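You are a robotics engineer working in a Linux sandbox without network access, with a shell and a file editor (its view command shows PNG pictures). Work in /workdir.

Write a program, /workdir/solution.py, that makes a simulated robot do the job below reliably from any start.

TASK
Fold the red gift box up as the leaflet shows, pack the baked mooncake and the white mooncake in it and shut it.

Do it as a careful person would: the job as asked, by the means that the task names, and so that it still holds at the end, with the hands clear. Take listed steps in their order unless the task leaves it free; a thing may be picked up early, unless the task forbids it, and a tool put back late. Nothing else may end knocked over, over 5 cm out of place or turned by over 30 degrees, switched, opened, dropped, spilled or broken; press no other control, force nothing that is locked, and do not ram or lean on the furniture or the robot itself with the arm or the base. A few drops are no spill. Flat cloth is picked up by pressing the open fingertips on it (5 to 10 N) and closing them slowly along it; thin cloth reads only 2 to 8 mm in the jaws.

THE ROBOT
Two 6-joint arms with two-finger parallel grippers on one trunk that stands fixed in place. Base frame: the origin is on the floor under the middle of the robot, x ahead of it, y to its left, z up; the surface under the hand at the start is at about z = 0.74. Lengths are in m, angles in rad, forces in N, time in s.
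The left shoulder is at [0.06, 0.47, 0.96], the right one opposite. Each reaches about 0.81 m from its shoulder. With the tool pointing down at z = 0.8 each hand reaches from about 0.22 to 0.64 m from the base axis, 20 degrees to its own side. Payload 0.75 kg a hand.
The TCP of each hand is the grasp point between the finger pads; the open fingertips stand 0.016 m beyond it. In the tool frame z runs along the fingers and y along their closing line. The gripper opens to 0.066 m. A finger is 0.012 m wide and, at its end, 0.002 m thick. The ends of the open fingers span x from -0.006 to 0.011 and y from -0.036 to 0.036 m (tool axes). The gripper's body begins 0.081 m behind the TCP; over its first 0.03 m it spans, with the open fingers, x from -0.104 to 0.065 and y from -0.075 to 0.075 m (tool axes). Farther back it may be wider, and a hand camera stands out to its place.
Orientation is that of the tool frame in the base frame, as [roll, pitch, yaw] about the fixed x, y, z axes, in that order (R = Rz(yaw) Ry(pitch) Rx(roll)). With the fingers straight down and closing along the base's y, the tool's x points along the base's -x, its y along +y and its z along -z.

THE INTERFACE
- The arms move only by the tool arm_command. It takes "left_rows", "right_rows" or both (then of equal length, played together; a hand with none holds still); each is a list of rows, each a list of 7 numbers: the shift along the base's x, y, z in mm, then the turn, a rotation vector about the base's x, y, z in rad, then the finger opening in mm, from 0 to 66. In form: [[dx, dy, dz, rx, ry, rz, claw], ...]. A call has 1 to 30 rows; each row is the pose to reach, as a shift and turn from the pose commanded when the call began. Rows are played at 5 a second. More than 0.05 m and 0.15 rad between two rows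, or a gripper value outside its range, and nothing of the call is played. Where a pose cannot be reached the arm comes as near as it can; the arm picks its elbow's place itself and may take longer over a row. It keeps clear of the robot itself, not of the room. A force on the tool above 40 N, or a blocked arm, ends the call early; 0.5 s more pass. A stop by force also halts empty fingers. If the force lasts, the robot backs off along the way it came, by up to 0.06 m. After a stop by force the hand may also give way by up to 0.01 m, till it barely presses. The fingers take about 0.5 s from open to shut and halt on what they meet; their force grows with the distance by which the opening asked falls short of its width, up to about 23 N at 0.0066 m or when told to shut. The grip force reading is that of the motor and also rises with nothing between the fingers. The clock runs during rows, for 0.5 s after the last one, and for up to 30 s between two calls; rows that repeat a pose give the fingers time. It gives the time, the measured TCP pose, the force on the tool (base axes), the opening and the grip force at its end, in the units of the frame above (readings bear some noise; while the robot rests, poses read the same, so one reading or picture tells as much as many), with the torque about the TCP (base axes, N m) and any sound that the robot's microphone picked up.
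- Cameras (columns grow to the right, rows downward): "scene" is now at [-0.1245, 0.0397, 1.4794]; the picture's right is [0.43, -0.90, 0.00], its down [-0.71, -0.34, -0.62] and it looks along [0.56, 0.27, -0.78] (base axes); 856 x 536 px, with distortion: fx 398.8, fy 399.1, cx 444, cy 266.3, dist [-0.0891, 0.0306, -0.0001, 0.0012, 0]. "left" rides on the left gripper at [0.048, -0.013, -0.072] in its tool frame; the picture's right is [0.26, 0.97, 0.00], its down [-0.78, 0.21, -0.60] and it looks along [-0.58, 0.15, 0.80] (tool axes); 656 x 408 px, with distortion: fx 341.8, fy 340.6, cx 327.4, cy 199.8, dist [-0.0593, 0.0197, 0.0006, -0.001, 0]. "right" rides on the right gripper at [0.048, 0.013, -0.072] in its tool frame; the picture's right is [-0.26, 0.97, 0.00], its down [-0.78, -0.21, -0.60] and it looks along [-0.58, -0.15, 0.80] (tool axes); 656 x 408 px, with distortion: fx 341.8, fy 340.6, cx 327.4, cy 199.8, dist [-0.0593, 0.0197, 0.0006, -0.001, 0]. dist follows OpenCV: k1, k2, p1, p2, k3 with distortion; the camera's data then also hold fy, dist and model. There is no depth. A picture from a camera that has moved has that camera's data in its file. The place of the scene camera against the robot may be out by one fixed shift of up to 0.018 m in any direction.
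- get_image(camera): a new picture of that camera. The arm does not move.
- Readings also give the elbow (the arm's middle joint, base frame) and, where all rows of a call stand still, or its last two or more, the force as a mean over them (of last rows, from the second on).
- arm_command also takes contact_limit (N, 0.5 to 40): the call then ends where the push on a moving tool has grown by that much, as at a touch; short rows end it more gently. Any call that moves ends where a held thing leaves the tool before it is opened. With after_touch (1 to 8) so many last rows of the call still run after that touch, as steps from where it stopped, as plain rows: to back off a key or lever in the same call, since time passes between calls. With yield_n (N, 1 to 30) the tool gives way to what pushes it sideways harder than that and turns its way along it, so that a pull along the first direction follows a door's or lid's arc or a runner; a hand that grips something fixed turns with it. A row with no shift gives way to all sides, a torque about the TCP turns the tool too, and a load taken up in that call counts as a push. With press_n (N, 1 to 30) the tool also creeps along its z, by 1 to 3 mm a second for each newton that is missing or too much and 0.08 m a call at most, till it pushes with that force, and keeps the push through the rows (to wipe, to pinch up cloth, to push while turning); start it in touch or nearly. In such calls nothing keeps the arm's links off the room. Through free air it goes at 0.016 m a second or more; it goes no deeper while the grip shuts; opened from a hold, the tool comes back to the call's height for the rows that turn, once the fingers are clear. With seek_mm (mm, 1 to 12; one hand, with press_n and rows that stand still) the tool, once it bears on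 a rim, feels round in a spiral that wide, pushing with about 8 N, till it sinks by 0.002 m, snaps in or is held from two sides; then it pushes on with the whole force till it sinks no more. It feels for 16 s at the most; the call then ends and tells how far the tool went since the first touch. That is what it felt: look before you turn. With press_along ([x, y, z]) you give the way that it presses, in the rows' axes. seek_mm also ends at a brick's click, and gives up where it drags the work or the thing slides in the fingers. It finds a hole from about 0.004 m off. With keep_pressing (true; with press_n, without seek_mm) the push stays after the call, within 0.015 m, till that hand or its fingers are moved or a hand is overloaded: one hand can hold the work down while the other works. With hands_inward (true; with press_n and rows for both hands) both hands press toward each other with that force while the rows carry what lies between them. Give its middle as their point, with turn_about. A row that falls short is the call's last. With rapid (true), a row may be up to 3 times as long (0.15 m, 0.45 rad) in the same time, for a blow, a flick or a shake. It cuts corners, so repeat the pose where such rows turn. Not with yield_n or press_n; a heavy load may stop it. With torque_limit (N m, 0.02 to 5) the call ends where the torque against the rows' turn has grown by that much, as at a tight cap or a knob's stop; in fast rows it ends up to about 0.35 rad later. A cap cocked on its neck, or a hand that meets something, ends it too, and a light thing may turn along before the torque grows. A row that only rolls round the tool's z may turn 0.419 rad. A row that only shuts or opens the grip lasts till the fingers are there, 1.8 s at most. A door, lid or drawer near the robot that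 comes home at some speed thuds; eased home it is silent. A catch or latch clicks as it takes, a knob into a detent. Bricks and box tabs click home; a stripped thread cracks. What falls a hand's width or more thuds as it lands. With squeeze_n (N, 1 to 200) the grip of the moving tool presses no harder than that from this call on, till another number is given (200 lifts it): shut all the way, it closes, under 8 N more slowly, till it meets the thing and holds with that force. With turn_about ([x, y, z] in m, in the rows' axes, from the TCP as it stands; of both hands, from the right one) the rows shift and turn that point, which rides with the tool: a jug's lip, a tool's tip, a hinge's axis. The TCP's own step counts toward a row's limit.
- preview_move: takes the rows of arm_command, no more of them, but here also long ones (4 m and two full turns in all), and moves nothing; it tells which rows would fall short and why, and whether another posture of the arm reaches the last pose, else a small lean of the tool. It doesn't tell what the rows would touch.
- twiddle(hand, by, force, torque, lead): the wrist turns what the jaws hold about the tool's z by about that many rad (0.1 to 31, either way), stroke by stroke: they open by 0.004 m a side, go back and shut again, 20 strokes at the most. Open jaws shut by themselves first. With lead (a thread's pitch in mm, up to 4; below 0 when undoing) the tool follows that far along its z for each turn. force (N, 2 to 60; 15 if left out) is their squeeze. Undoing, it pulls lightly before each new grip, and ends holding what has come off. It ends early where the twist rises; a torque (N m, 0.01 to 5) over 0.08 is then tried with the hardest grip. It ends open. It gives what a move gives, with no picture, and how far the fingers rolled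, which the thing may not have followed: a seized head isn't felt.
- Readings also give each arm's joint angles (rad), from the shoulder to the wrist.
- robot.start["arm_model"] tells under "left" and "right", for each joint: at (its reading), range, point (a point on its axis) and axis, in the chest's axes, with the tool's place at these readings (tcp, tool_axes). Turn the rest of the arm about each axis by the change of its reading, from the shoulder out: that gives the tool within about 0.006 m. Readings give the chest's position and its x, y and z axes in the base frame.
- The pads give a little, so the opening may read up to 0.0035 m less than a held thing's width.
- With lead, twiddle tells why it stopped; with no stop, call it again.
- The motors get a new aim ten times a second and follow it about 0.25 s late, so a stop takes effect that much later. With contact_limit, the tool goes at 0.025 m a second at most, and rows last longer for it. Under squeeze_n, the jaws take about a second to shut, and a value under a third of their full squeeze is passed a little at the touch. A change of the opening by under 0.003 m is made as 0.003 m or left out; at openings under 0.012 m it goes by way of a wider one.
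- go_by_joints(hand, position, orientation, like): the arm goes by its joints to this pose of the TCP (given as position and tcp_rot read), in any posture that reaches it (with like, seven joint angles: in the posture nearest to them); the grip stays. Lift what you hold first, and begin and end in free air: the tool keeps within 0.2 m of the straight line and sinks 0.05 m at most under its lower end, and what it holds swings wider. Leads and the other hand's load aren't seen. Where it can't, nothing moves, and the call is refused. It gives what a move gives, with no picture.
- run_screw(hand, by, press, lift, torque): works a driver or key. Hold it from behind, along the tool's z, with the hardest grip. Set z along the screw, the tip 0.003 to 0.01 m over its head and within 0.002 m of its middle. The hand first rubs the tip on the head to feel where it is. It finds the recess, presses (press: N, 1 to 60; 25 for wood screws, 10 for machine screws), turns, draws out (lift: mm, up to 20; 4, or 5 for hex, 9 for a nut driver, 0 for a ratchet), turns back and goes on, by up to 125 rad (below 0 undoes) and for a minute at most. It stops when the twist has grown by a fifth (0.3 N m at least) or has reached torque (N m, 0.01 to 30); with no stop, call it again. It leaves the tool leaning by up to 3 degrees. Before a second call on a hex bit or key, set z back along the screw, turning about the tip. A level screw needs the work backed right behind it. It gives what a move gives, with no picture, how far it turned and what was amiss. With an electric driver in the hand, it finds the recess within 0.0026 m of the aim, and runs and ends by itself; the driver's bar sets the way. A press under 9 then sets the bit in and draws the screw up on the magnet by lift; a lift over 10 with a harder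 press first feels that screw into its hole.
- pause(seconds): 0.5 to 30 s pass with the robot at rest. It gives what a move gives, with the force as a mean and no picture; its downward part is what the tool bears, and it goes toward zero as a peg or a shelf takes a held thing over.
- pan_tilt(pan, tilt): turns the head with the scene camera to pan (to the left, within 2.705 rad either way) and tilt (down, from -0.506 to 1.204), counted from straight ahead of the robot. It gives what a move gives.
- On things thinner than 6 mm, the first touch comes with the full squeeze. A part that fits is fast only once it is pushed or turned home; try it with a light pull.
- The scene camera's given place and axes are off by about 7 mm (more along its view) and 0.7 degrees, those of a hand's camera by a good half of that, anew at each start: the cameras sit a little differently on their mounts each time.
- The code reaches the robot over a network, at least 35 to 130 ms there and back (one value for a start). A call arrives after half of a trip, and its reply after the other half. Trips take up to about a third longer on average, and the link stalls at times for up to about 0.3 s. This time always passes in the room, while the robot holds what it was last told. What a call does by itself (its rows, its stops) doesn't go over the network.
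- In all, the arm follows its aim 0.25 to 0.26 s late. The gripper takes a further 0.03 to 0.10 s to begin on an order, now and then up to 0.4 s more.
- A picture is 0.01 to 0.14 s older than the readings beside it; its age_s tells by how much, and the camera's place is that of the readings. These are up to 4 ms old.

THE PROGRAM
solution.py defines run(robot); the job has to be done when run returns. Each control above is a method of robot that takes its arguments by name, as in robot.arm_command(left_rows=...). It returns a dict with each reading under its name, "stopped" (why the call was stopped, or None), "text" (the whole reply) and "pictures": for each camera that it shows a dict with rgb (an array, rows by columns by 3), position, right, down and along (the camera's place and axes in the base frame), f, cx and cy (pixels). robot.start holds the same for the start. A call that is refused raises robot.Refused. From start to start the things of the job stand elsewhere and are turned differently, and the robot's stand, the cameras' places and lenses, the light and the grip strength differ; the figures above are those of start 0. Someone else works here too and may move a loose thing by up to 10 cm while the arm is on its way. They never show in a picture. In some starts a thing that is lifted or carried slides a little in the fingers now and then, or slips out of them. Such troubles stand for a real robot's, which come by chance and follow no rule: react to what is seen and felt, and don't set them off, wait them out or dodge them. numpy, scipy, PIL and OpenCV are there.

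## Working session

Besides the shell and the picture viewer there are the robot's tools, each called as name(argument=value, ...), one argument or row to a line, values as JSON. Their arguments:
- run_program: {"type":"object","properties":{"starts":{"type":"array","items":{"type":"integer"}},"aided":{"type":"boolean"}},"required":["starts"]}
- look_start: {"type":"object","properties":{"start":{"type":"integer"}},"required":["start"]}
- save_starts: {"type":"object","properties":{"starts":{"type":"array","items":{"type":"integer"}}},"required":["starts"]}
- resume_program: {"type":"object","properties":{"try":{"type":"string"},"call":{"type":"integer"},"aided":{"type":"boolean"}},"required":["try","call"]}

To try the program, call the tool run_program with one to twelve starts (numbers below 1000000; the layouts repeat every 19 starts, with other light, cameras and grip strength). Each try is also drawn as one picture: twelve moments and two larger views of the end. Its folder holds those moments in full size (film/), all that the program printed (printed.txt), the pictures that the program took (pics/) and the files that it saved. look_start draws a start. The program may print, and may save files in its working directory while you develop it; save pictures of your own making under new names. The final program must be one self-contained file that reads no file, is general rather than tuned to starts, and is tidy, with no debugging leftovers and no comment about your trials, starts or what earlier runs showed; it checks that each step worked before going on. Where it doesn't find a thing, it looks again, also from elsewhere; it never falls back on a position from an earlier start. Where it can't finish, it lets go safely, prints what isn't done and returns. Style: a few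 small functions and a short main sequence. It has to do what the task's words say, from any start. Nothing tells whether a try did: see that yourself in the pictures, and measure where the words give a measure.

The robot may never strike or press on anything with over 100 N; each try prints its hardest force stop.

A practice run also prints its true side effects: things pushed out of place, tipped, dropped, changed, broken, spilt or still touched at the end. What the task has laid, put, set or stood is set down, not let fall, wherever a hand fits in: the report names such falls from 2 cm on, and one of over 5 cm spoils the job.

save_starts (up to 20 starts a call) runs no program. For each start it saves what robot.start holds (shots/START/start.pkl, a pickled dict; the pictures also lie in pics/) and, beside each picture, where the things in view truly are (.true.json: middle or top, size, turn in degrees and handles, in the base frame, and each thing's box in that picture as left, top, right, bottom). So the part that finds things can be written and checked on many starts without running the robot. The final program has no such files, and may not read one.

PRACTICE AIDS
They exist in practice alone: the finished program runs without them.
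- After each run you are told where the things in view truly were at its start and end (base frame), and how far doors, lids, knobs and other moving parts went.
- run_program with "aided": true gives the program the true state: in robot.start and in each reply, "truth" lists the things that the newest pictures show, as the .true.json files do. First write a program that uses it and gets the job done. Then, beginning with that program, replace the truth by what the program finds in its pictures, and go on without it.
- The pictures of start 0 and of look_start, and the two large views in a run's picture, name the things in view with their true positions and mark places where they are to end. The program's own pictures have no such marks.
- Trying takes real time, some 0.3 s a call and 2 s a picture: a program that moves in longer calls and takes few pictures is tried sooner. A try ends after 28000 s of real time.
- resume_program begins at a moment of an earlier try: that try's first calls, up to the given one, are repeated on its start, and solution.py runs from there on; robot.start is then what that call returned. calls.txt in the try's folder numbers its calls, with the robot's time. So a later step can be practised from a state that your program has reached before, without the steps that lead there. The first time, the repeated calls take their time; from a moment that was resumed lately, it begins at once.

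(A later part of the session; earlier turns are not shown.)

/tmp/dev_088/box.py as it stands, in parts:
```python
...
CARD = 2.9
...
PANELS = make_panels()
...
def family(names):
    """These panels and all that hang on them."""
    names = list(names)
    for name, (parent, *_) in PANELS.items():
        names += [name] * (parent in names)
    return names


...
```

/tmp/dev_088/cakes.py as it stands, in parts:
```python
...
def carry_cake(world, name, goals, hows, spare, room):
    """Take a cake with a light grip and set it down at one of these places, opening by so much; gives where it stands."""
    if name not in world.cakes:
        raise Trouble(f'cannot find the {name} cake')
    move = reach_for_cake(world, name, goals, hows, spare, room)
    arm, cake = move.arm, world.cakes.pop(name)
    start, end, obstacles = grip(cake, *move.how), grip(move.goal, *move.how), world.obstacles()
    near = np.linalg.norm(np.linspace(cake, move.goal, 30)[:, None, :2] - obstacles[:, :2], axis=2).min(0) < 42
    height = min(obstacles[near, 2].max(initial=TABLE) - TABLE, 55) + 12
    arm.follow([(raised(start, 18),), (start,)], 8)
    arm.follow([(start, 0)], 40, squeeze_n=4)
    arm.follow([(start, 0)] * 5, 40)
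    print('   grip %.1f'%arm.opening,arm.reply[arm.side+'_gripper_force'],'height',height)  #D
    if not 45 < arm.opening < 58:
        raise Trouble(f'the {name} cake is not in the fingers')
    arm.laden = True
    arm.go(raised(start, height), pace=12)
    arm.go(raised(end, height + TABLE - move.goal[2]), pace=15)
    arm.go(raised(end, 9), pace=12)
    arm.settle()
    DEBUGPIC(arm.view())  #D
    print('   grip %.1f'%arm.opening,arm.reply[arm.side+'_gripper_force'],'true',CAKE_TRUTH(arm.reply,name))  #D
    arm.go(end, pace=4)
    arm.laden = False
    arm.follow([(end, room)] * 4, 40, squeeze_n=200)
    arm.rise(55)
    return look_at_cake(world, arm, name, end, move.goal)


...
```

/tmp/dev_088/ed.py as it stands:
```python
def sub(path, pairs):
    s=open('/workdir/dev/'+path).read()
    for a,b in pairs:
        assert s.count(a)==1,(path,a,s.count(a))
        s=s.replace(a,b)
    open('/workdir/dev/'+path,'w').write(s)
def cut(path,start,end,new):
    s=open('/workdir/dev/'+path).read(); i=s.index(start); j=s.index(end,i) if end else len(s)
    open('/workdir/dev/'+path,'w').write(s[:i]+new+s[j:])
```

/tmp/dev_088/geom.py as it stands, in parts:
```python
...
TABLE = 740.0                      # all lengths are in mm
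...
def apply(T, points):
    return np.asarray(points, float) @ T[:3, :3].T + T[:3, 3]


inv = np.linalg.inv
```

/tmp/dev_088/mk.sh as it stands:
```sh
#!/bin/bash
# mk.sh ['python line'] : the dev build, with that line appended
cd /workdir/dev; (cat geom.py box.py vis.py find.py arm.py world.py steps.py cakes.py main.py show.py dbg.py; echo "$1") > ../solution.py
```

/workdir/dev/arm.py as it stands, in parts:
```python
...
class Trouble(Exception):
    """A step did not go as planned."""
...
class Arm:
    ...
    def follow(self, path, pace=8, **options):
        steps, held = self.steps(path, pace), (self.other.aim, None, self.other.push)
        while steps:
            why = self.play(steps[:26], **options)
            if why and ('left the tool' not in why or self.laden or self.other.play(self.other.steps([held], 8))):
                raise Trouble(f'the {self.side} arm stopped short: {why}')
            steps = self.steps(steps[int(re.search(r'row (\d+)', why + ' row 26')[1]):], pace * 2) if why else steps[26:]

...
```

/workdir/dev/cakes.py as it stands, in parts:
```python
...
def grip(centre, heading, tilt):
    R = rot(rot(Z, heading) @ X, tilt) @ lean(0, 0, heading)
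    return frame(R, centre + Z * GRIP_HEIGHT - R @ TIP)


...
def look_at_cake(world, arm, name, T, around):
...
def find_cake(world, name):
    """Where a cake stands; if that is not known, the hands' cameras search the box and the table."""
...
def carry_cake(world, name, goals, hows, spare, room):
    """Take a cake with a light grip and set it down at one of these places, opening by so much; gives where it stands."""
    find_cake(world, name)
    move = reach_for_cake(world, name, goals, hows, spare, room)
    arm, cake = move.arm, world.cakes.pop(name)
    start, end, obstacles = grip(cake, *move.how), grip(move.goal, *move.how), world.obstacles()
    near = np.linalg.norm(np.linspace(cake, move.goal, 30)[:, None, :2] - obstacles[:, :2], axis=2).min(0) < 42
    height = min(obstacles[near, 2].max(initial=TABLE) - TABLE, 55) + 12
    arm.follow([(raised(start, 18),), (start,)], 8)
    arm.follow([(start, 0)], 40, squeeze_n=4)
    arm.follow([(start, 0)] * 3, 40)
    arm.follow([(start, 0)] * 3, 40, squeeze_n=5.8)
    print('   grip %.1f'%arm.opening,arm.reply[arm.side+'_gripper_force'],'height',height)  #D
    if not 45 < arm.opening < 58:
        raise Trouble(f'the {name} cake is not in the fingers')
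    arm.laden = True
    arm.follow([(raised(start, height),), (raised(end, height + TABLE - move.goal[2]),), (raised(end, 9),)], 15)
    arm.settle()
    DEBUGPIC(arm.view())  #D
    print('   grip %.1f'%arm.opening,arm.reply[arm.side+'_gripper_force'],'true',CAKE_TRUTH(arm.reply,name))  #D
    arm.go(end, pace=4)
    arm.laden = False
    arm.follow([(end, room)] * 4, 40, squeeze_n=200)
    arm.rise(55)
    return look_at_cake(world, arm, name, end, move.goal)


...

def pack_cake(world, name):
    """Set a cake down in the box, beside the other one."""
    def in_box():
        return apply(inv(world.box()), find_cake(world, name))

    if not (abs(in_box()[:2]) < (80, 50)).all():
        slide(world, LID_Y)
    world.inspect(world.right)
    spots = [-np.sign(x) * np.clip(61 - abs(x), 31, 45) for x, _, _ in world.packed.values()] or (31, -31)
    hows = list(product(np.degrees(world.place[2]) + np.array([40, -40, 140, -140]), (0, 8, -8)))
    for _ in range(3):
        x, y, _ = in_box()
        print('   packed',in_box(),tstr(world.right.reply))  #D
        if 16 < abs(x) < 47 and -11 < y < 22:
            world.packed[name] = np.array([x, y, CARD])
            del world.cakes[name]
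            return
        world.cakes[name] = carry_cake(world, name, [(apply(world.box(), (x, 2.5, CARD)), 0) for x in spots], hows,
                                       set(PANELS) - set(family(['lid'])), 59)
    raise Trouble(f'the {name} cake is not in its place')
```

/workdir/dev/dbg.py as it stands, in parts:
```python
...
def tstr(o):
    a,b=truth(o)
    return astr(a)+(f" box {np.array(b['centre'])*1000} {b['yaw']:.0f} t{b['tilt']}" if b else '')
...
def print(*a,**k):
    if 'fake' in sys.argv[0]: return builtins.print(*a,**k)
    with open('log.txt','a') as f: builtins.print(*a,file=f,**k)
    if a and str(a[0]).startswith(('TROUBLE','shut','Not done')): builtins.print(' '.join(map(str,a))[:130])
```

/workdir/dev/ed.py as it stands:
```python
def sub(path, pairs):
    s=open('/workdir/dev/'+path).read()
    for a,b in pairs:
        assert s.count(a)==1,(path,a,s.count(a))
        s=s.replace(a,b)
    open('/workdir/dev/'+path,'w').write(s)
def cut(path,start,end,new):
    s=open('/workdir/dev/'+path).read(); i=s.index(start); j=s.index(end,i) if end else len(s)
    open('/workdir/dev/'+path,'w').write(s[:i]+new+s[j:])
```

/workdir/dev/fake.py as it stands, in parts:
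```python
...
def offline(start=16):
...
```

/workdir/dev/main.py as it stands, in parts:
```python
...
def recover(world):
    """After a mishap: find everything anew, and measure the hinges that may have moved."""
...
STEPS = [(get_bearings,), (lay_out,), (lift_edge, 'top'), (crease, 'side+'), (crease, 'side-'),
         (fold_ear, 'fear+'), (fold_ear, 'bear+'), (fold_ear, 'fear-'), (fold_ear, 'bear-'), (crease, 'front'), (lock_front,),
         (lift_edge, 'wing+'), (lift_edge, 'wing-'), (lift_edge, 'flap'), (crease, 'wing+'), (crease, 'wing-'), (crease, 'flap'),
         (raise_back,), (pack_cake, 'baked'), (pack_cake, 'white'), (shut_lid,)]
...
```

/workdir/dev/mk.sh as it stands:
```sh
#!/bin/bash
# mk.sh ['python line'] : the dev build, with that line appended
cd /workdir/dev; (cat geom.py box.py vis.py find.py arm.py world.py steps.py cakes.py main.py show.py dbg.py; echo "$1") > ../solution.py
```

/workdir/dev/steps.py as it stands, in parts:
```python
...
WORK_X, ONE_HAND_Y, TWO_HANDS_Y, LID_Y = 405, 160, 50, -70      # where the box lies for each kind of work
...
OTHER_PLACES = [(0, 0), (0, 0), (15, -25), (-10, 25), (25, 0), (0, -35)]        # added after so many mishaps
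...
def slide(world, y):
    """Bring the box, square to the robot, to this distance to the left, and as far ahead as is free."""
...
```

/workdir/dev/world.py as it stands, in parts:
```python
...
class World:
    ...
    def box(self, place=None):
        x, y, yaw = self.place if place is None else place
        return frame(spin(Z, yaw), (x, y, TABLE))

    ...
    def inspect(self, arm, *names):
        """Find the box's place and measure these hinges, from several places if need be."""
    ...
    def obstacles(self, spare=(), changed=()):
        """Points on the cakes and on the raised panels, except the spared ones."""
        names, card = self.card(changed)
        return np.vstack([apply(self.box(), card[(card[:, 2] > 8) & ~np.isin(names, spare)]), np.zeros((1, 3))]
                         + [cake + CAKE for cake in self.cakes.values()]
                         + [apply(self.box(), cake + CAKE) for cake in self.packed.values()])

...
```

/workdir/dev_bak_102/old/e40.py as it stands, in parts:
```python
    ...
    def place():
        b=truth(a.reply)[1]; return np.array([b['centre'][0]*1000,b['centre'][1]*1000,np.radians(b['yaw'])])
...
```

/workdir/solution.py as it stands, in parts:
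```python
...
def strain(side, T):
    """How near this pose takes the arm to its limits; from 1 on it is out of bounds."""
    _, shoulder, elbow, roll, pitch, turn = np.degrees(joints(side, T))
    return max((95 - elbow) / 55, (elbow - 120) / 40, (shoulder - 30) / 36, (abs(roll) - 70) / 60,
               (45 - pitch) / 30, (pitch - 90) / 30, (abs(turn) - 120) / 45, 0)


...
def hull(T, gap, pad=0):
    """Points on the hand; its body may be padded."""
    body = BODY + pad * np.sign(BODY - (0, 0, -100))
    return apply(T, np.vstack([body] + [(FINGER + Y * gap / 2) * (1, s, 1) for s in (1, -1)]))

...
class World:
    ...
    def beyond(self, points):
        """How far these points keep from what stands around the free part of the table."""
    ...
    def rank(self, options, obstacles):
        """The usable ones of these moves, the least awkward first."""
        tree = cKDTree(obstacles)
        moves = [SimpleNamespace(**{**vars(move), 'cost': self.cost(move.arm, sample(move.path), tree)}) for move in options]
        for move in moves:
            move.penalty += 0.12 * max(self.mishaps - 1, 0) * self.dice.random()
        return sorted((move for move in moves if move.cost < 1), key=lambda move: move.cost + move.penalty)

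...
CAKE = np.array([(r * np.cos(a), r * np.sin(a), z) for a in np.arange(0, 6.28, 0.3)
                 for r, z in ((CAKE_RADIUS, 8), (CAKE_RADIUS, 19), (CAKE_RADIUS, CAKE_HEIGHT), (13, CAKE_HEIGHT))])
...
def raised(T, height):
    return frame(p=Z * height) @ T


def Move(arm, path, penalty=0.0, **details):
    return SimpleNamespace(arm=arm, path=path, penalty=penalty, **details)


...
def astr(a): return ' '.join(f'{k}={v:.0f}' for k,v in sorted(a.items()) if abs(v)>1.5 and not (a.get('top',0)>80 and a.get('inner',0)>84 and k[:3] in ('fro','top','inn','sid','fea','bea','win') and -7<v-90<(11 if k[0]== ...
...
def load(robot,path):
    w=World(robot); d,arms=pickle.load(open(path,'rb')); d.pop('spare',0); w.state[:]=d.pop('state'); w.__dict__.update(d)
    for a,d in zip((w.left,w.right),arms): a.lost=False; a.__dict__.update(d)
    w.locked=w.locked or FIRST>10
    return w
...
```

```bash
cd /workdir/runs; cut -c1-200 106_start70/log.txt | grep "sq\|TROU"
```

```text
sq 5.8  51.7/3.2 51.7/3.2 51.2/4.1 51.2/4.0 51.2/4.2
sq 5.8  52.0/2.5 52.0/3.0 50.7/6.1 50.7/5.2 50.7/5.4
sq 5.8  51.7/3.4 51.7/3.7 50.5/6.5 50.3/6.1 50.3/6.2
sq 5.8  52.0/2.2 52.0/2.2 51.3/4.3 51.3/3.8 51.3/4.2
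sq 5.8  51.9/2.9 52.0/2.4 51.2/3.5 51.2/3.8 51.2/3.6
sq 5.8  51.9/2.4 51.9/2.4 50.7/5.1 50.7/5.6 50.7/5.6
sq 6.5  51.7/3.8 51.7/3.7 51.2/5.0 51.2/4.6 51.2/4.7
sq 6.5  52.0/2.5 52.0/2.9 50.8/5.2 50.8/5.9 50.8/5.0
sq 6.5  51.7/2.3 51.7/3.0 50.7/5.7 50.7/5.6 50.7/6.1
sq 6.5  51.7/3.6 51.5/3.3 50.7/5.6 50.7/5.1 50.7/5.3
```

```bash
cd /workdir/dev; python3 - <<'E'
from ed import sub,cut
sub('cakes.py',[("""    arm.follow([(start, 0)] * 3, 40)
    arm.follow([(start, 0)] * 3, 40, squeeze_n=5.8)
""","""    arm.follow([(start, 0)] * 5, 40)
    if arm.reply[arm.side + '_gripper_force'] < 3.6:
        arm.follow([(start, 0)] * 3, 40, squeeze_n=5.2)
"""),
("""    near = np.linalg.norm(np.linspace(cake, move.goal, 30)[:, None, :2] - obstacles[:, :2], axis=2).min(0) < 42
    height = min(obstacles[near, 2].max(initial=TABLE) - TABLE, 55) + 12
""","""    distances = np.linalg.norm(np.linspace(cake, move.goal, 30)[:, None, :2] - obstacles[:, :2], axis=2)
    passed = distances.min(0) < np.minimum(distances[[0, -1]].min(0) - 2, 42)
    height = min(obstacles[passed, 2].max(initial=TABLE) - TABLE, 55) + 12
""")])
cut('cakes.py','def pack_cake(',None,'''def pack_cake(world, name):
    """Set a cake down in the box, beside the other one; one that has fallen in is taken up and set down anew."""
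    def in_box():
        return apply(inv(world.box()), find_cake(world, name))[:2]

    def in_place():
        x, y = in_box()
        return 16 < abs(x) < 47 and -11 < y < 22

    if not (abs(in_box()) < (80, 50)).all():
        slide(world, LID_Y)
    world.inspect(world.right)
    spots = [-np.sign(x) * np.clip(61 - abs(x), 31, 45) for x, _, _ in world.packed.values()] or (31, -31)
    hows = list(product(np.degrees(world.place[2]) + np.array([40, -40, 140, -140]), (0, 8, -8)))
    for _ in range(3):
        if world.mishaps < 4 or not in_place():
            world.cakes[name] = carry_cake(world, name, [(apply(world.box(), (x, 2.5, CARD)), 0) for x in spots], hows,
                                           set(PANELS) - set(family(['lid'])), 59)
        print('   packed',in_box(),tstr(world.right.reply))  #D
        if in_place():
            world.packed[name] = np.r_[in_box(), CARD]
            del world.cakes[name]
            return
    raise Trouble(f'the {name} cake is not in its place')
''')
E
cat > /tmp/x.py <<'E'
FIRST,LAST,STATE=19,19,'/workdir/runs/103_start70/w19.pkl'
def trial(world):
    pack_cake(world,'white')
    for off in ((9,10),(3,-9),(12,-6)):
        world.cakes['white']=apply(world.box(),world.packed.pop('white'))
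        hows = list(product(np.degrees(world.place[2]) + np.array([40, -40, 140, -140]), (0, 8, -8)))
        carry_cake(world,'white',[(apply(world.box(), (31+off[0], 2.5+off[1], CARD)), 0)],hows,set(PANELS) - set(family(['lid'])), 59)
        recover(world)
        pack_cake(world,'white')
STEPS[19]=(trial,)
E
./mk.sh "$(cat /tmp/x.py)"
```

```text
(no output)
```

resume_program(
  try="103_start70",
  call=680,
  aided=true,
)

```text
start 70: the program ran to its end; ended at 1544 s after 121 calls; force stops 0; side effects: none; picture: runs/107_start70/film.png
truly, at the start (base frame, m): red gift box middle [0.569, 0.347, 0.741], turned 71.0 degrees; baked mooncake middle [0.463, 0.074, 0.755], turned -168.0 degrees; red gift box inside top [0.567, 0.348, 0.743], turned 71.0 degrees; white mooncake middle [0.389, -0.032, 0.755], turned 44.0 degrees; red gift box lid middle [0.428, 0.396, 0.741], turned to -0.0 degrees (shut 90.0, open 0.0); red gift box lid flap middle [0.364, 0.419, 0.741], turned to -0.0 degrees (shut 90.0, open 0.0); red gift box right lid wing middle [0.457, 0.486, 0.741], turned to 0.0 degrees (shut 90.0, open 0.0); red gift box back wall middle [0.496, 0.373, 0.741], turned to -0.0 degrees (shut 90.0, open 0.0); red gift box left lid wing middle [0.395, 0.308, 0.741], turned to 0.0 degrees (shut 90.0, open 0.0); red gift box right back ear middle [0.531, 0.474, 0.741], turned to 0.0 degrees (shut 90.0, open 0.0); red gift box left back ear middle [0.461, 0.271, 0.741], turned to 0.0 degrees (shut 90.0, open 0.0); red gift box right side middle [0.604, 0.449, 0.741], turned to -0.0 degrees (shut 90.0, open 0.0); red gift box left side middle [0.534, 0.246, 0.741], turned to -0.0 degrees (shut 90.0, open 0.0); red gift box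 front wall middle [0.642, 0.322, 0.741], turned to -0.0 degrees (shut 90.0, open 0.0); red gift box right front ear middle [0.677, 0.423, 0.741], turned to -0.0 degrees (shut 90.0, open 0.0); red gift box left front ear middle [0.607, 0.221, 0.741], turned to -0.0 degrees (shut 90.0, open 0.0)
truly, at the end (base frame, m): red gift box middle [0.411, -0.064, 0.741], turned 1.0 degrees; baked mooncake middle [0.383, -0.059, 0.758], turned -168.0 degrees; red gift box inside top [0.411, -0.062, 0.743], turned 1.0 degrees; white mooncake middle [0.44, -0.061, 0.758], turned 44.0 degrees; red gift box left front ear middle [0.36, -0.113, 0.767], turned to 89.6 degrees (shut 90.0, open 0.0); red gift box left side middle [0.329, -0.066, 0.767], turned to 90.5 degrees (shut 90.0, open 0.0); red gift box wall top middle [0.412, -0.112, 0.793], turned to 82.4 degrees (shut 90.0, open 0.0); red gift box inner wall middle [0.412, -0.109, 0.768], turned to 96.7 degrees (shut 90.0, open 0.0); red gift box front wall middle [0.412, -0.116, 0.767], turned to 89.5 degrees (shut 90.0, open 0.0); red gift box left back ear middle [0.357, -0.016, 0.767], turned to 89.3 degrees (shut 90.0, open 0.0); red gift box left lid wing middle [0.332, 0.048, 0.822], turned to 93.0 degrees (shut 90.0, open 0.0); red gift box back wall middle [0.409, 0.007, 0.759], turned to 42.1 degrees (shut 90.0, open 0.0); red gift box lid middle [0.408, 0.06, 0.808], turned to 1.0 degrees (shut 90.0, open 0.0); red gift box lid flap middle [0.407, 0.093, 0.86], turned to 49.2 degrees (shut 90.0, open 0.0); red gift box right back ear middle [0.462, -0.015, 0.767], turned to 91.7 degrees (shut 90.0, open 0.0); red gift box right side middle [0.492, -0.062, 0.767], turned to 90.3 degrees (shut 90.0, open 0.0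)
truly, parts that move: red gift box lid turns from 90 (shut) to 0 (open) degrees: -0 at the start, -0 to 1 on the way, 1 at the end; red gift box lid flap turns from 90 (shut) to 0 (open) degrees: -0 at the start, -0 to 49.2 on the way, 49.2 at the end; red gift box right lid wing turns from 90 (shut) to 0 (open) degrees: 0 at the start, 0 to 94.5 on the way, 94.5 at the end; red gift box back wall turns from 90 (shut) to 0 (open) degrees: -0 at the start, -0 to 42.1 on the way, 42.1 at the end; red gift box left lid wing turns from 90 (shut) to 0 (open) degrees: 0 at the start, 0 to 93 on the way, 93 at the end; red gift box right back ear turns from 90 (shut) to 0 (open) degrees: 0 at the start, 0 to 91.7 on the way, 91.7 at the end; red gift box left back ear turns from 90 (shut) to 0 (open) degrees: 0 at the start, 0 to 89.3 on the way, 89.3 at the end; red gift box right side turns from 90 (shut) to 0 (open) degrees: -0 at the start, -0 to 90.3 on the way, 90.3 at the end
TROUBLE trial () no room to carry the white cake | back=42 flap=49 top=82 box [411. -64. 741.] 1 t0
TROUBLE trial () no room to carry the white cake | back=42 flap=49 top=82 box [411. -64. 741.] 1 t0
TROUBLE trial () no room to carry the white cake | back=42 flap=49 top=82 box [411. -64. 741.] 1 t0
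TROUBLE trial () no room to carry the white cake | back=42 flap=49 top=82 box [411. -64. 741.] 1 t0
TROUBLE trial () no room to carry the white cake | back=42 flap=49 top=82 box [411. -64. 741.] 1 t0
TROUBLE trial () no room to carry the white cake | back=42 flap=49 top=82 box [411. -64. 741.] 1 t0
Not done (no room to carry the white cake): trial, shut_lid
```

```bash
cd /workdir/runs; cut -c1-170 107_start70/log.txt | grep -v "^search\|^cake\|arrive" | head -60
```

```text
== 19 trial t=1407 cpu 1 wall 2
look 1 r n 197 share 0.72 mis 0.01 step [ 1.1 -1.  -0.9] [0.1 0.1 0. ] back=40 flap=46
  plan cake (np.float64(-139.8994146737258), 0) | r cost 0.80 tilt 0 az -180 cam -50
   cake white [2] [ 446.5 -178.7  740. ] seen [ 447.3 -185.6  740. ] true [ 455. -182.  755.]
   close [3] [-0.5 -0.3  0. ]
   grip 51.3 3.6 height 64.95475686895031
   grip 51.3 4.0 true [440. -61. 766.]
   cake white [5] [434.5 -63.1 742.9] seen [433.  -63.2 742.9] true [440. -61. 758.]
   packed [30.   2.4] back=42 flap=49 top=82 box [411. -64. 741.] 1 t0
TROUBLE trial () no room to carry the white cake | back=42 flap=49 top=82 box [411. -64. 741.] 1 t0
survey [  0.6 380.  -85.    0.1] {'white': array([437.1, -67.8, 740. ])}
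look 6 r n 499 share 0.70 mis 0.02 step [ 3.1 21.6 19.9] [ 0.1 -2.5  2.8] back=40 flap=45 lid=2
TROUBLE trial () no room to carry the white cake | back=42 flap=49 top=82 box [411. -64. 741.] 1 t0
survey [  0.6 380.  -90.    0.1] {'white': array([427.8, -62.9, 740. ])}
look 8 r n 486 share 0.70 mis 0.02 step [13.2 25.4 22.8] [-0.  -5.1  5.6] back=40 flap=44 lid=3
look 9 r n 493 share 0.69 mis 0.02 step [-0.1 -0.8 -0.6] [ 0.1 -0.  -0. ] back=40 flap=43 lid=3
TROUBLE trial () no room to carry the white cake | back=42 flap=49 top=82 box [411. -64. 741.] 1 t0
survey [  0.6 385.  -95.    0.2] {'white': array([428.1, -62.6, 740. ])}
look 10 r n 431 share 0.74 mis 0.02 step [27.  24.8 22.5] [-0.  -8.2  9. ] back=39 flap=43 lid=3
look 11 r n 447 share 0.69 mis 0.02 step [-0.7 -1.1 -0.4] [ 0.1  0.  -0.1] back=39 flap=42 lid=3
TROUBLE trial () no room to carry the white cake | back=42 flap=49 top=82 box [411. -64. 741.] 1 t0
survey [  0.6 385.  -90.    0.2] {'white': array([427.8, -62.9, 740. ])}
look 12 r n 354 share 0.73 mis 0.02 step [-0.2 22.6 19.9] [ 0.3 -5.3  6. ] back=39 flap=42 lid=3
look 13 r n 366 share 0.73 mis 0.02 step [ 0.1 -1.1 -0.5] [ 0.1 -0.   0. ] back=39 flap=42 lid=3
   packed [23.7  2.1] back=42 flap=49 top=82 box [411. -64. 741.] 1 t0
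TROUBLE trial () no room to carry the white cake | back=42 flap=49 top=82 box [411. -64. 741.] 1 t0
survey [  0.6 385.  -90.    0.2] {'white': array([427.8, -62.6, 740. ])}
   packed [26.2  3. ] back=42 flap=49 top=82 box [411. -64. 741.] 1 t0
TROUBLE trial () no room to carry the white cake | back=42 flap=49 top=82 box [411. -64. 741.] 1 t0
Not done (no room to carry the white cake): trial, shut_lid
```

```bash
cd /workdir/dev; ./mk.sh; sed -n '/^def reach_for_cake/,/^def clear_table/p' cakes.py | head -75; cat > /tmp/t5.py <<'E'
import sys; sys.path.insert(0,'/workdir/dev'); sys.argv=['fake']
import fake,solution as S,numpy as np
from solution import *
f=fake.offline(13); S.FIRST=19
w=S.load(f,'/workdir/runs/103_start70/w19.pkl'); print(w.place,astr(w.angles),w.packed); del w.cakes['white']
goal=apply(w.box(),(31.6,2.5,CARD))
for label,heads,tilts,wide,spare in (('now',(40,-40,140,-140),(0,8,-8),66,set(PANELS)-set(family(['lid']))),
    ('tilts',(40,-40,140,-140),(0,8,-8,16,-16),62,set(PANELS)-set(family(['lid']))),
    ('walls',range(0,360,10),(0,10,-10,20,-20),62,())):
    print(label)
    for y in (20,12,3,-6,-14):
        row=[]
        for x in (26,31,38,45,50):
            cake=apply(w.box(),(x,y,CARD))
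            ms=w.rank([Move(w.right,[(grip(cake,*how),wide),(raised(grip(goal,*how),2),58)],how=how) for how in product(heads,tilts)],w.obstacles(spare))
            row.append('%.2f %4d %3d'%(ms[0].cost,*ms[0].how) if ms else '     --      ')
        print('%3d'%y,' | '.join(row))
E
python3 /tmp/t5.py
```

```text
def reach_for_cake(world, name, goals, hows, spare, room):
    """Choose how to carry a cake to one of these places, and bring the open fingers to just over it."""
    for _ in range(6):
        cake = world.cakes.pop(name)
        obstacles, world.cakes[name] = world.obstacles(spare), cake
        moves = [Move(arm, [(grip(cake, *how), 66), (raised(grip(goal, *how), 2), room - 1)],
                      penalty + abs(how[1]) / 100 + max(-how[1], 0) / 100, how=how, goal=goal)
                 for arm, (goal, penalty), how in product(world.arms, goals, hows)]
        move = best(world, moves, obstacles, f'carry the {name} cake')
        arm = move.arm
        NOTE('cake %s'%(move.how,), move)  #D
        world.park(arm.other)
        world.cakes[name] = seen = look_at_cake(world, arm, name, move.path[0][0], cake)
        if np.linalg.norm(seen - cake) > 12:
            continue
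        world.travel(arm, raised(grip(seen, *move.how), 45), 66)
        arm.go(raised(arm.aim, -23), pace=12)
        arm.settle()
        view = arm.view()
        DEBUGPIC(view)  #D
        close = search_cake(view, name == 'baked', seen, 20, 0.5)
        print('   close',NPIC,None if close is None else close-seen)  #D
        if close is not None and np.linalg.norm(close - seen) < 8:
            world.cakes[name] = close
            return move
        arm.rise(40)
    raise Trouble(f'the {name} cake does not show under the fingers')


def carry_cake(world, name, goals, hows, spare, room):
    """Take a cake with a light grip and set it down at one of these places, opening by so much; gives where it stands."""
    find_cake(world, name)
    move = reach_for_cake(world, name, goals, hows, spare, room)
    arm, cake = move.arm, world.cakes.pop(name)
    start, end, obstacles = grip(cake, *move.how), grip(move.goal, *move.how), world.obstacles()
    distances = np.linalg.norm(np.linspace(cake, move.goal, 30)[:, None, :2] - obstacles[:, :2], axis=2)
    passed = distances.min(0) < np.minimum(distances[[0, -1]].min(0) - 2, 42)
    height = min(obstacles[passed, 2].max(initial=TABLE) - TABLE, 55) + 12
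    arm.follow([(raised(start, 18),), (start,)], 8)
    arm.follow([(start, 0)], 40, squeeze_n=4)
    arm.follow([(start, 0)] * 5, 40)
    if arm.reply[arm.side + '_gripper_force'] < 3.6:
        arm.follow([(start, 0)] * 3, 40, squeeze_n=5.2)
    print('   grip %.1f'%arm.opening,arm.reply[arm.side+'_gripper_force'],'height',height)  #D
    if not 45 < arm.opening < 58:
        raise Trouble(f'the {name} cake is not in the fingers')
    arm.laden = True
    arm.follow([(raised(start, height),), (raised(end, height + TABLE - move.goal[2]),), (raised(end, 9),)], 15)
    arm.settle()
    DEBUGPIC(arm.view())  #D
    print('   grip %.1f'%arm.opening,arm.reply[arm.side+'_gripper_force'],'true',CAKE_TRUTH(arm.reply,name))  #D
    arm.go(end, pace=4)
    arm.laden = False
    arm.follow([(end, room)] * 4, 40, squeeze_n=200)
    arm.rise(55)
    return look_at_cake(world, arm, name, end, move.goal)


def clear_table(world, slack):
[404.  -65.5   0. ] back=41 flap=46 {'baked': array([-29.4,   5.1,   2.9])}
now
 20 0.89  140  -8 | 0.89  140  -8 |      --       |      --       |      --      
 12 0.89  140   0 | 0.89  140  -8 |      --       |      --       |      --      
  3      --       | 0.93 -140   0 |      --       |      --       |      --      
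 -6      --       |      --       |      --       |      --       |      --      
-14      --       |      --       |      --       |      --       |      --      
tilts
 20 0.89  140  -8 | 0.89  140  -8 |      --       |      --       |      --      
 12 0.89  140   0 | 0.89  140  -8 |      --       |      --       |      --      
  3 0.97   40   0 | 0.86 -140   0 |      --       |      --       |      --      
 -6 0.97 -140   8 | 0.97 -140   8 |      --       |      --       |      --      
-14      --       |      --       |      --       |      --       |      --      
walls
 20 0.74  130   0 | 0.78  130   0 |      --       |      --       |      --      
 12 0.74  130   0 | 0.80  130   0 |      --       |      --       |      --      
  3 0.87  130   0 | 0.85  130   0 |      --       |      --       |      --      
 -6 0.99  220  10 | 0.99  220  10 |      --       |      --       |      --      
-14      --       |      --       |      --       |      --       |      --      
```

```bash
cat > /tmp/t6.py <<'E'
import sys; sys.path.insert(0,'/workdir/dev'); sys.argv=['fake']
import fake,solution as S,numpy as np
from solution import *
f=fake.offline(13); S.FIRST=19
w=S.load(f,'/workdir/runs/103_start70/w19.pkl'); del w.cakes['white']
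names,card=w.card(); card=apply(w.box(),card)
for x in (31.6,40):
  for arm in w.arms:
    for head,tilt in product((40,-40,140,-140),(0,)):
        T=grip(apply(w.box(),(x,2.5,CARD)),head,tilt); H=hull(T,60); t=cKDTree(H)
        d={n:t.query(card[names==n])[0].min() for n in ('wing+','wing-','lid','flap','front','bear+','side+')}
        d['cake']=t.query(apply(w.box(),w.packed['baked']+CAKE))[0].min(); d['beyond']=w.beyond(H).min()
        print(x,arm.side[0],head,tilt,'strain %.2f'%strain(arm.side,T),' '.join('%s %.0f'%kv for kv in d.items()))
print(w.edge,w.alley)
E
python3 /tmp/t6.py
```

```text
31.6 l 40 0 strain 1.52 wing+ 38 wing- 82 lid 52 flap 93 front 12 bear+ 9 side+ 4 cake 8 beyond 89
31.6 l -40 0 strain 1.52 wing+ 43 wing- 70 lid 52 flap 93 front 12 bear+ 21 side+ 6 cake 4 beyond 94
31.6 l 140 0 strain 1.52 wing+ 25 wing- 70 lid 48 flap 61 front 15 bear+ 17 side+ 4 cake 5 beyond 89
31.6 l -140 0 strain 1.52 wing+ 30 wing- 45 lid 48 flap 57 front 15 bear+ 6 side+ 6 cake 6 beyond 94
31.6 r 40 0 strain 0.65 wing+ 38 wing- 82 lid 52 flap 93 front 12 bear+ 9 side+ 4 cake 8 beyond 89
31.6 r -40 0 strain 1.27 wing+ 43 wing- 70 lid 52 flap 93 front 12 bear+ 21 side+ 6 cake 4 beyond 94
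31.6 r 140 0 strain 0.69 wing+ 25 wing- 70 lid 48 flap 61 front 15 bear+ 17 side+ 4 cake 5 beyond 89
31.6 r -140 0 strain 0.66 wing+ 30 wing- 45 lid 48 flap 57 front 15 bear+ 6 side+ 6 cake 6 beyond 94
40 l 40 0 strain 1.52 wing+ 38 wing- 87 lid 52 flap 93 front 12 bear+ 9 side+ 2 cake 13 beyond 84
40 l -40 0 strain 1.52 wing+ 39 wing- 77 lid 52 flap 93 front 12 bear+ 16 side+ 3 cake 9 beyond 88
40 l 140 0 strain 1.52 wing+ 30 wing- 77 lid 48 flap 65 front 15 bear+ 12 side+ 2 cake 11 beyond 84
40 l -140 0 strain 1.52 wing+ 29 wing- 49 lid 48 flap 57 front 15 bear+ 6 side+ 3 cake 10 beyond 88
40 r 40 0 strain 0.70 wing+ 38 wing- 87 lid 52 flap 93 front 12 bear+ 9 side+ 2 cake 13 beyond 84
40 r -40 0 strain 1.26 wing+ 39 wing- 77 lid 52 flap 93 front 12 bear+ 16 side+ 3 cake 9 beyond 88
40 r 140 0 strain 0.74 wing+ 30 wing- 77 lid 48 flap 65 front 15 bear+ 12 side+ 2 cake 11 beyond 84
40 r -140 0 strain 0.71 wing+ 29 wing- 49 lid 48 flap 57 front 15 bear+ 6 side+ 3 cake 10 beyond 88
294.0 [178. 518.]
```

```bash
cd /workdir/dev; grep -n "set(" *.py | grep -v "^dbg\|^fake\|^land\|^x2\|^plot"; python3 - <<'E'
from ed import sub,cut
cut('cakes.py','def pack_cake(',None,'''def pack_cake(world, name):
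    """Set a cake down in the box, beside the other one; one that has fallen in is taken up and set down anew."""
    def in_box():
        return apply(inv(world.box()), find_cake(world, name))[:2]

    def in_place():
        x, y = in_box()
        return 16 < abs(x) < 47 and -11 < y < 22

    inside = (abs(in_box()) < (80, 50)).all()
    if inside:
        world.cakes[name] = look_at_cake(world, world.right, name, None, apply(world.box(), (*in_box(), CARD)))
    else:
        slide(world, LID_Y)
    world.inspect(world.right)
    spots = [-np.sign(x) * np.clip(61 - abs(x), 31, 45) for x, _, _ in world.packed.values()] or (31, -31)
    headings = np.degrees(world.place[2]) + np.array([40, -40, 140, -140] + [58, -58, 122, -122] * int(inside))
    walls = [panel for panel in PANELS if panel not in family(['lid'])]
    for _ in range(3):
        if world.mishaps < 4 or not in_place():
            world.cakes[name] = carry_cake(world, name, [(apply(world.box(), (x, 2.5, CARD)), 0) for x in spots],
                                           list(product(headings, (0, 8, -8))), walls, 59)
        print('   packed',in_box(),tstr(world.right.reply))  #D
        if in_place():
            world.packed[name] = np.r_[in_box(), CARD]
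            del world.cakes[name]
            return
    raise Trouble(f'the {name} cake is not in its place')
''')
E
cat > /tmp/x.py <<'E'
FIRST,LAST,STATE=19,19,'/workdir/runs/103_start70/w19.pkl'
def trial(world):
    pack_cake(world,'white')
    for off in ((9,10),(3,-9),(12,-6),(-4,0)):
        world.cakes['white']=apply(world.box(),world.packed.pop('white'))
        hows = list(product(np.degrees(world.place[2]) + np.array([40, -40, 140, -140,60,-60,120,-120]), (0, 8, -8)))
        print('DISPLACE',off)
        carry_cake(world,'white',[(apply(world.box(), (31+off[0], 2.5+off[1], CARD)), 0)],hows,list(PANELS), 59)
        recover(world)
        pack_cake(world,'white')
STEPS[19]=(trial,)
OTHER_PLACES[1:]=[]
E
./mk.sh "$(cat /tmp/x.py)"
```

```text
cakes.py:109:    for name in sorted(set(CAKES) - set(world.packed), key=lambda name: world.cakes.get(name, Y)[1]) * 2:
cakes.py:136:                                           set(PANELS) - set(family(['lid'])), 59)
world.py:125:            worth = [min(clear[~np.isin(panels, family(set(names) - {'bottom'}))].sum(), 150) / 3]
world.py:126:            for name in set(names) - {'bottom'}:
```

resume_program(
  try="103_start70",
  call=680,
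  aided=true,
)

```text
start 70: the program ran to its end; ended at 1495 s after 63 calls; force stops 0; side effects: none; picture: runs/108_start70/film.png
truly, at the start (base frame, m): red gift box middle [0.569, 0.347, 0.741], turned 71.0 degrees; baked mooncake middle [0.463, 0.074, 0.755], turned -168.0 degrees; red gift box inside top [0.567, 0.348, 0.743], turned 71.0 degrees; white mooncake middle [0.389, -0.032, 0.755], turned 44.0 degrees; red gift box lid middle [0.428, 0.396, 0.741], turned to -0.0 degrees (shut 90.0, open 0.0); red gift box lid flap middle [0.364, 0.419, 0.741], turned to -0.0 degrees (shut 90.0, open 0.0); red gift box right lid wing middle [0.457, 0.486, 0.741], turned to 0.0 degrees (shut 90.0, open 0.0); red gift box back wall middle [0.496, 0.373, 0.741], turned to -0.0 degrees (shut 90.0, open 0.0); red gift box left lid wing middle [0.395, 0.308, 0.741], turned to 0.0 degrees (shut 90.0, open 0.0); red gift box right back ear middle [0.531, 0.474, 0.741], turned to 0.0 degrees (shut 90.0, open 0.0); red gift box left back ear middle [0.461, 0.271, 0.741], turned to 0.0 degrees (shut 90.0, open 0.0); red gift box right side middle [0.604, 0.449, 0.741], turned to -0.0 degrees (shut 90.0, open 0.0); red gift box left side middle [0.534, 0.246, 0.741], turned to -0.0 degrees (shut 90.0, open 0.0); red gift box front wall middle [0.642, 0.322, 0.741], turned to -0.0 degrees (shut 90.0, open 0.0); red gift box right front ear middle [0.677, 0.423, 0.741], turned to -0.0 degrees (shut 90.0, open 0.0); red gift box left front ear middle [0.607, 0.221, 0.741], turned to -0.0 degrees (shut 90.0, open 0.0)
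truly, at the end (base frame, m): red gift box middle [0.414, -0.064, 0.741], turned 2.0 degrees; baked mooncake middle [0.386, -0.061, 0.758], turned -168.0 degrees; red gift box inside top [0.414, -0.063, 0.743], turned 2.0 degrees; white mooncake middle [0.45, -0.05, 0.758], turned 44.0 degrees; red gift box right lid wing middle [0.484, 0.06, 0.816], turned to 94.5 degrees (shut 90.0, open 0.0); red gift box wall top middle [0.416, -0.113, 0.793], turned to 82.5 degrees (shut 90.0, open 0.0); red gift box lid flap middle [0.407, 0.103, 0.85], turned to 49.2 degrees (shut 90.0, open 0.0); red gift box lid middle [0.408, 0.065, 0.801], turned to 0.1 degrees (shut 90.0, open 0.0); red gift box right back ear middle [0.465, -0.012, 0.767], turned to 85.5 degrees (shut 90.0, open 0.0); red gift box left lid wing middle [0.333, 0.053, 0.816], turned to 92.9 degrees (shut 90.0, open 0.0); red gift box left back ear middle [0.359, -0.018, 0.767], turned to 89.3 degrees (shut 90.0, open 0.0); red gift box back wall middle [0.411, 0.008, 0.757], turned to 37.1 degrees (shut 90.0, open 0.0); red gift box inner wall middle [0.416, -0.109, 0.768], turned to 96.6 degrees (shut 90.0, open 0.0); red gift box right side middle [0.496, -0.061, 0.767], turned to 89.7 degrees (shut 90.0, open 0.0); red gift box front wall middle [0.416, -0.116, 0.767], turned to 89.5 degrees (shut 90.0, open 0.0); red gift box right front ear middle [0.468, -0.11, 0.767], turned to 89.6 degrees (shut 90.0, open 0.0)
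truly, parts that move: red gift box lid turns from 90 (shut) to 0 (open) degrees: -0 at the start, -0 to 1 on the way, 0.1 at the end; red gift box lid flap turns from 90 (shut) to 0 (open) degrees: -0 at the start, -0 to 49.2 on the way, 49.2 at the end; red gift box right lid wing turns from 90 (shut) to 0 (open) degrees: 0 at the start, 0 to 94.5 on the way, 94.5 at the end; red gift box back wall turns from 90 (shut) to 0 (open) degrees: -0 at the start, -0 to 42.1 on the way, 37.1 at the end; red gift box left lid wing turns from 90 (shut) to 0 (open) degrees: 0 at the start, 0 to 93 on the way, 92.9 at the end; red gift box right back ear turns from 90 (shut) to 0 (open) degrees: 0 at the start, 0 to 91.7 on the way, 85.5 at the end; red gift box left back ear turns from 90 (shut) to 0 (open) degrees: 0 at the start, 0 to 89.3 on the way, 89.3 at the end; red gift box right side turns from 90 (shut) to 0 (open) degrees: -0 at the start, -0 to 90.3 on the way, 89.7 at the end
TROUBLE trial () cannot make out the box's place | back=37 flap=49 top=82 box [414. -64. 741.] 2 t0
Not done (cannot make out the box's place): trial, shut_lid
```

```bash
cd /workdir/runs; cut -c1-150 108_start70/log.txt | grep -v "^search\|^cake\|arrive\|^look\|close" | head -70
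```

```text
== 19 trial t=1407 cpu 1 wall 2
  plan cake (np.float64(40.105682639746355), 8) | r cost 0.57 tilt 8 az -50 cam 130
   cake white [2] [ 446.5 -178.7  740. ] seen [ 444.6 -179.8  740. ] true [ 455. -182.  755.]
   grip 51.3 3.9 height 64.95475686895031
   grip 51.3 3.4 true [444. -65. 767.]
   cake white [5] [434.5 -63.1 742.9] seen [438.5 -67.9 742.9] true [446. -67. 758.]
   packed [35.5 -2.4] back=41 top=82 box [413. -67. 741.] 2 t0
DISPLACE (9, 10)
  plan cake (np.float64(120.10568263974635), -8) | r cost 0.50 tilt 8 az -150 cam -150
   cake white [6] [438.5 -67.9 742.9] seen [438.  -68.3 742.9] true [446. -67. 758.]
   grip 50.7 3.7 height 12.0
   grip 50.7 4.1 true [451. -51. 769.]
   cake white [9] [442.9 -53.1 742.9] seen [441.5 -51.6 742.9] true [450. -50. 758.]
survey [  0.7 400.  -95.    0.1] {'white': array([445.7, -57.3, 740. ])}
   cake white [11] [445.7 -57.3 742.9] seen [442.  -51.9 742.9] true [450. -50. 758.]
TROUBLE trial () cannot make out the box's place | back=37 flap=49 top=82 box [414. -64. 741.] 2 t0
Not done (cannot make out the box's place): trial, shut_lid
```

```bash
cd /workdir/runs; cut -c1-170 108_start70/log.txt | grep "^look\|survey\|search"; cd ../dev; cat looks.py; python3 looks.py 108 70 10 12 13 14 15 16
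```

```text
look 1 r n 196 share 0.71 mis 0.01 step [ 1.1 -1.  -0.9] [0.1 0.1 0. ] back=40 flap=46
search ['0.70 400 -95 8', '0.49 455 20 60']
survey [  0.7 400.  -95.    0.1] {'white': array([445.7, -57.3, 740. ])}
look 10 r n 377 share 0.64 mis 0.02 step [26.1 18.6 17. ] [ 0.1 -4.3  4.7] back=36 flap=45
look 12 r n 408 share 0.64 mis 0.04 step [-0.1  0.  -0.7] [-0.1 -0.1 -0.1] back=36 flap=45
look 13 r n 247 share 0.56 mis 0.04 step [-1.1 -1.  -0.8] [ 0.1  0.1 -0.1] back=36 flap=45
look 14 r n 247 share 0.60 mis 0.02 step [ 0.1  0.4 -0.6] [ 0.1  0.1 -0.2] back=35 flap=45
look 15 r n 226 share 0.57 mis 0.03 step [-0.2 -0.6 -1.4] [-0.   0.2 -0.2] back=36 flap=45
look 16 r n 261 share 0.70 mis 0.05 step [ 0.4 -0.4 -0.6] [ 0.   0.1 -0.2] back=37 flap=45
import sys,glob,cv2,numpy as np
d=sorted(glob.glob(f'/workdir/runs/{int(sys.argv[1]):03d}_start'+(sys.argv[2] if sys.argv[2]!='-' else '*')))[0]
ids=[int(x) for x in sys.argv[3:]]
fs=[f'{d}/look{i:03d}.jpg' for i in ids] if ids else sorted(glob.glob(d+'/look*.jpg'))[-6:]
ims=[cv2.imread(f) for f in fs]; ims=[i for i in ims if i is not None]
c=min(len(ims),2 if len(ims)<=4 else 3)
while len(ims)%c: ims.append(ims[0]*0)
cv2.imwrite('/tmp/a.png',np.vstack([np.hstack(ims[i:i+c]) for i in range(0,len(ims),c)]))
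```

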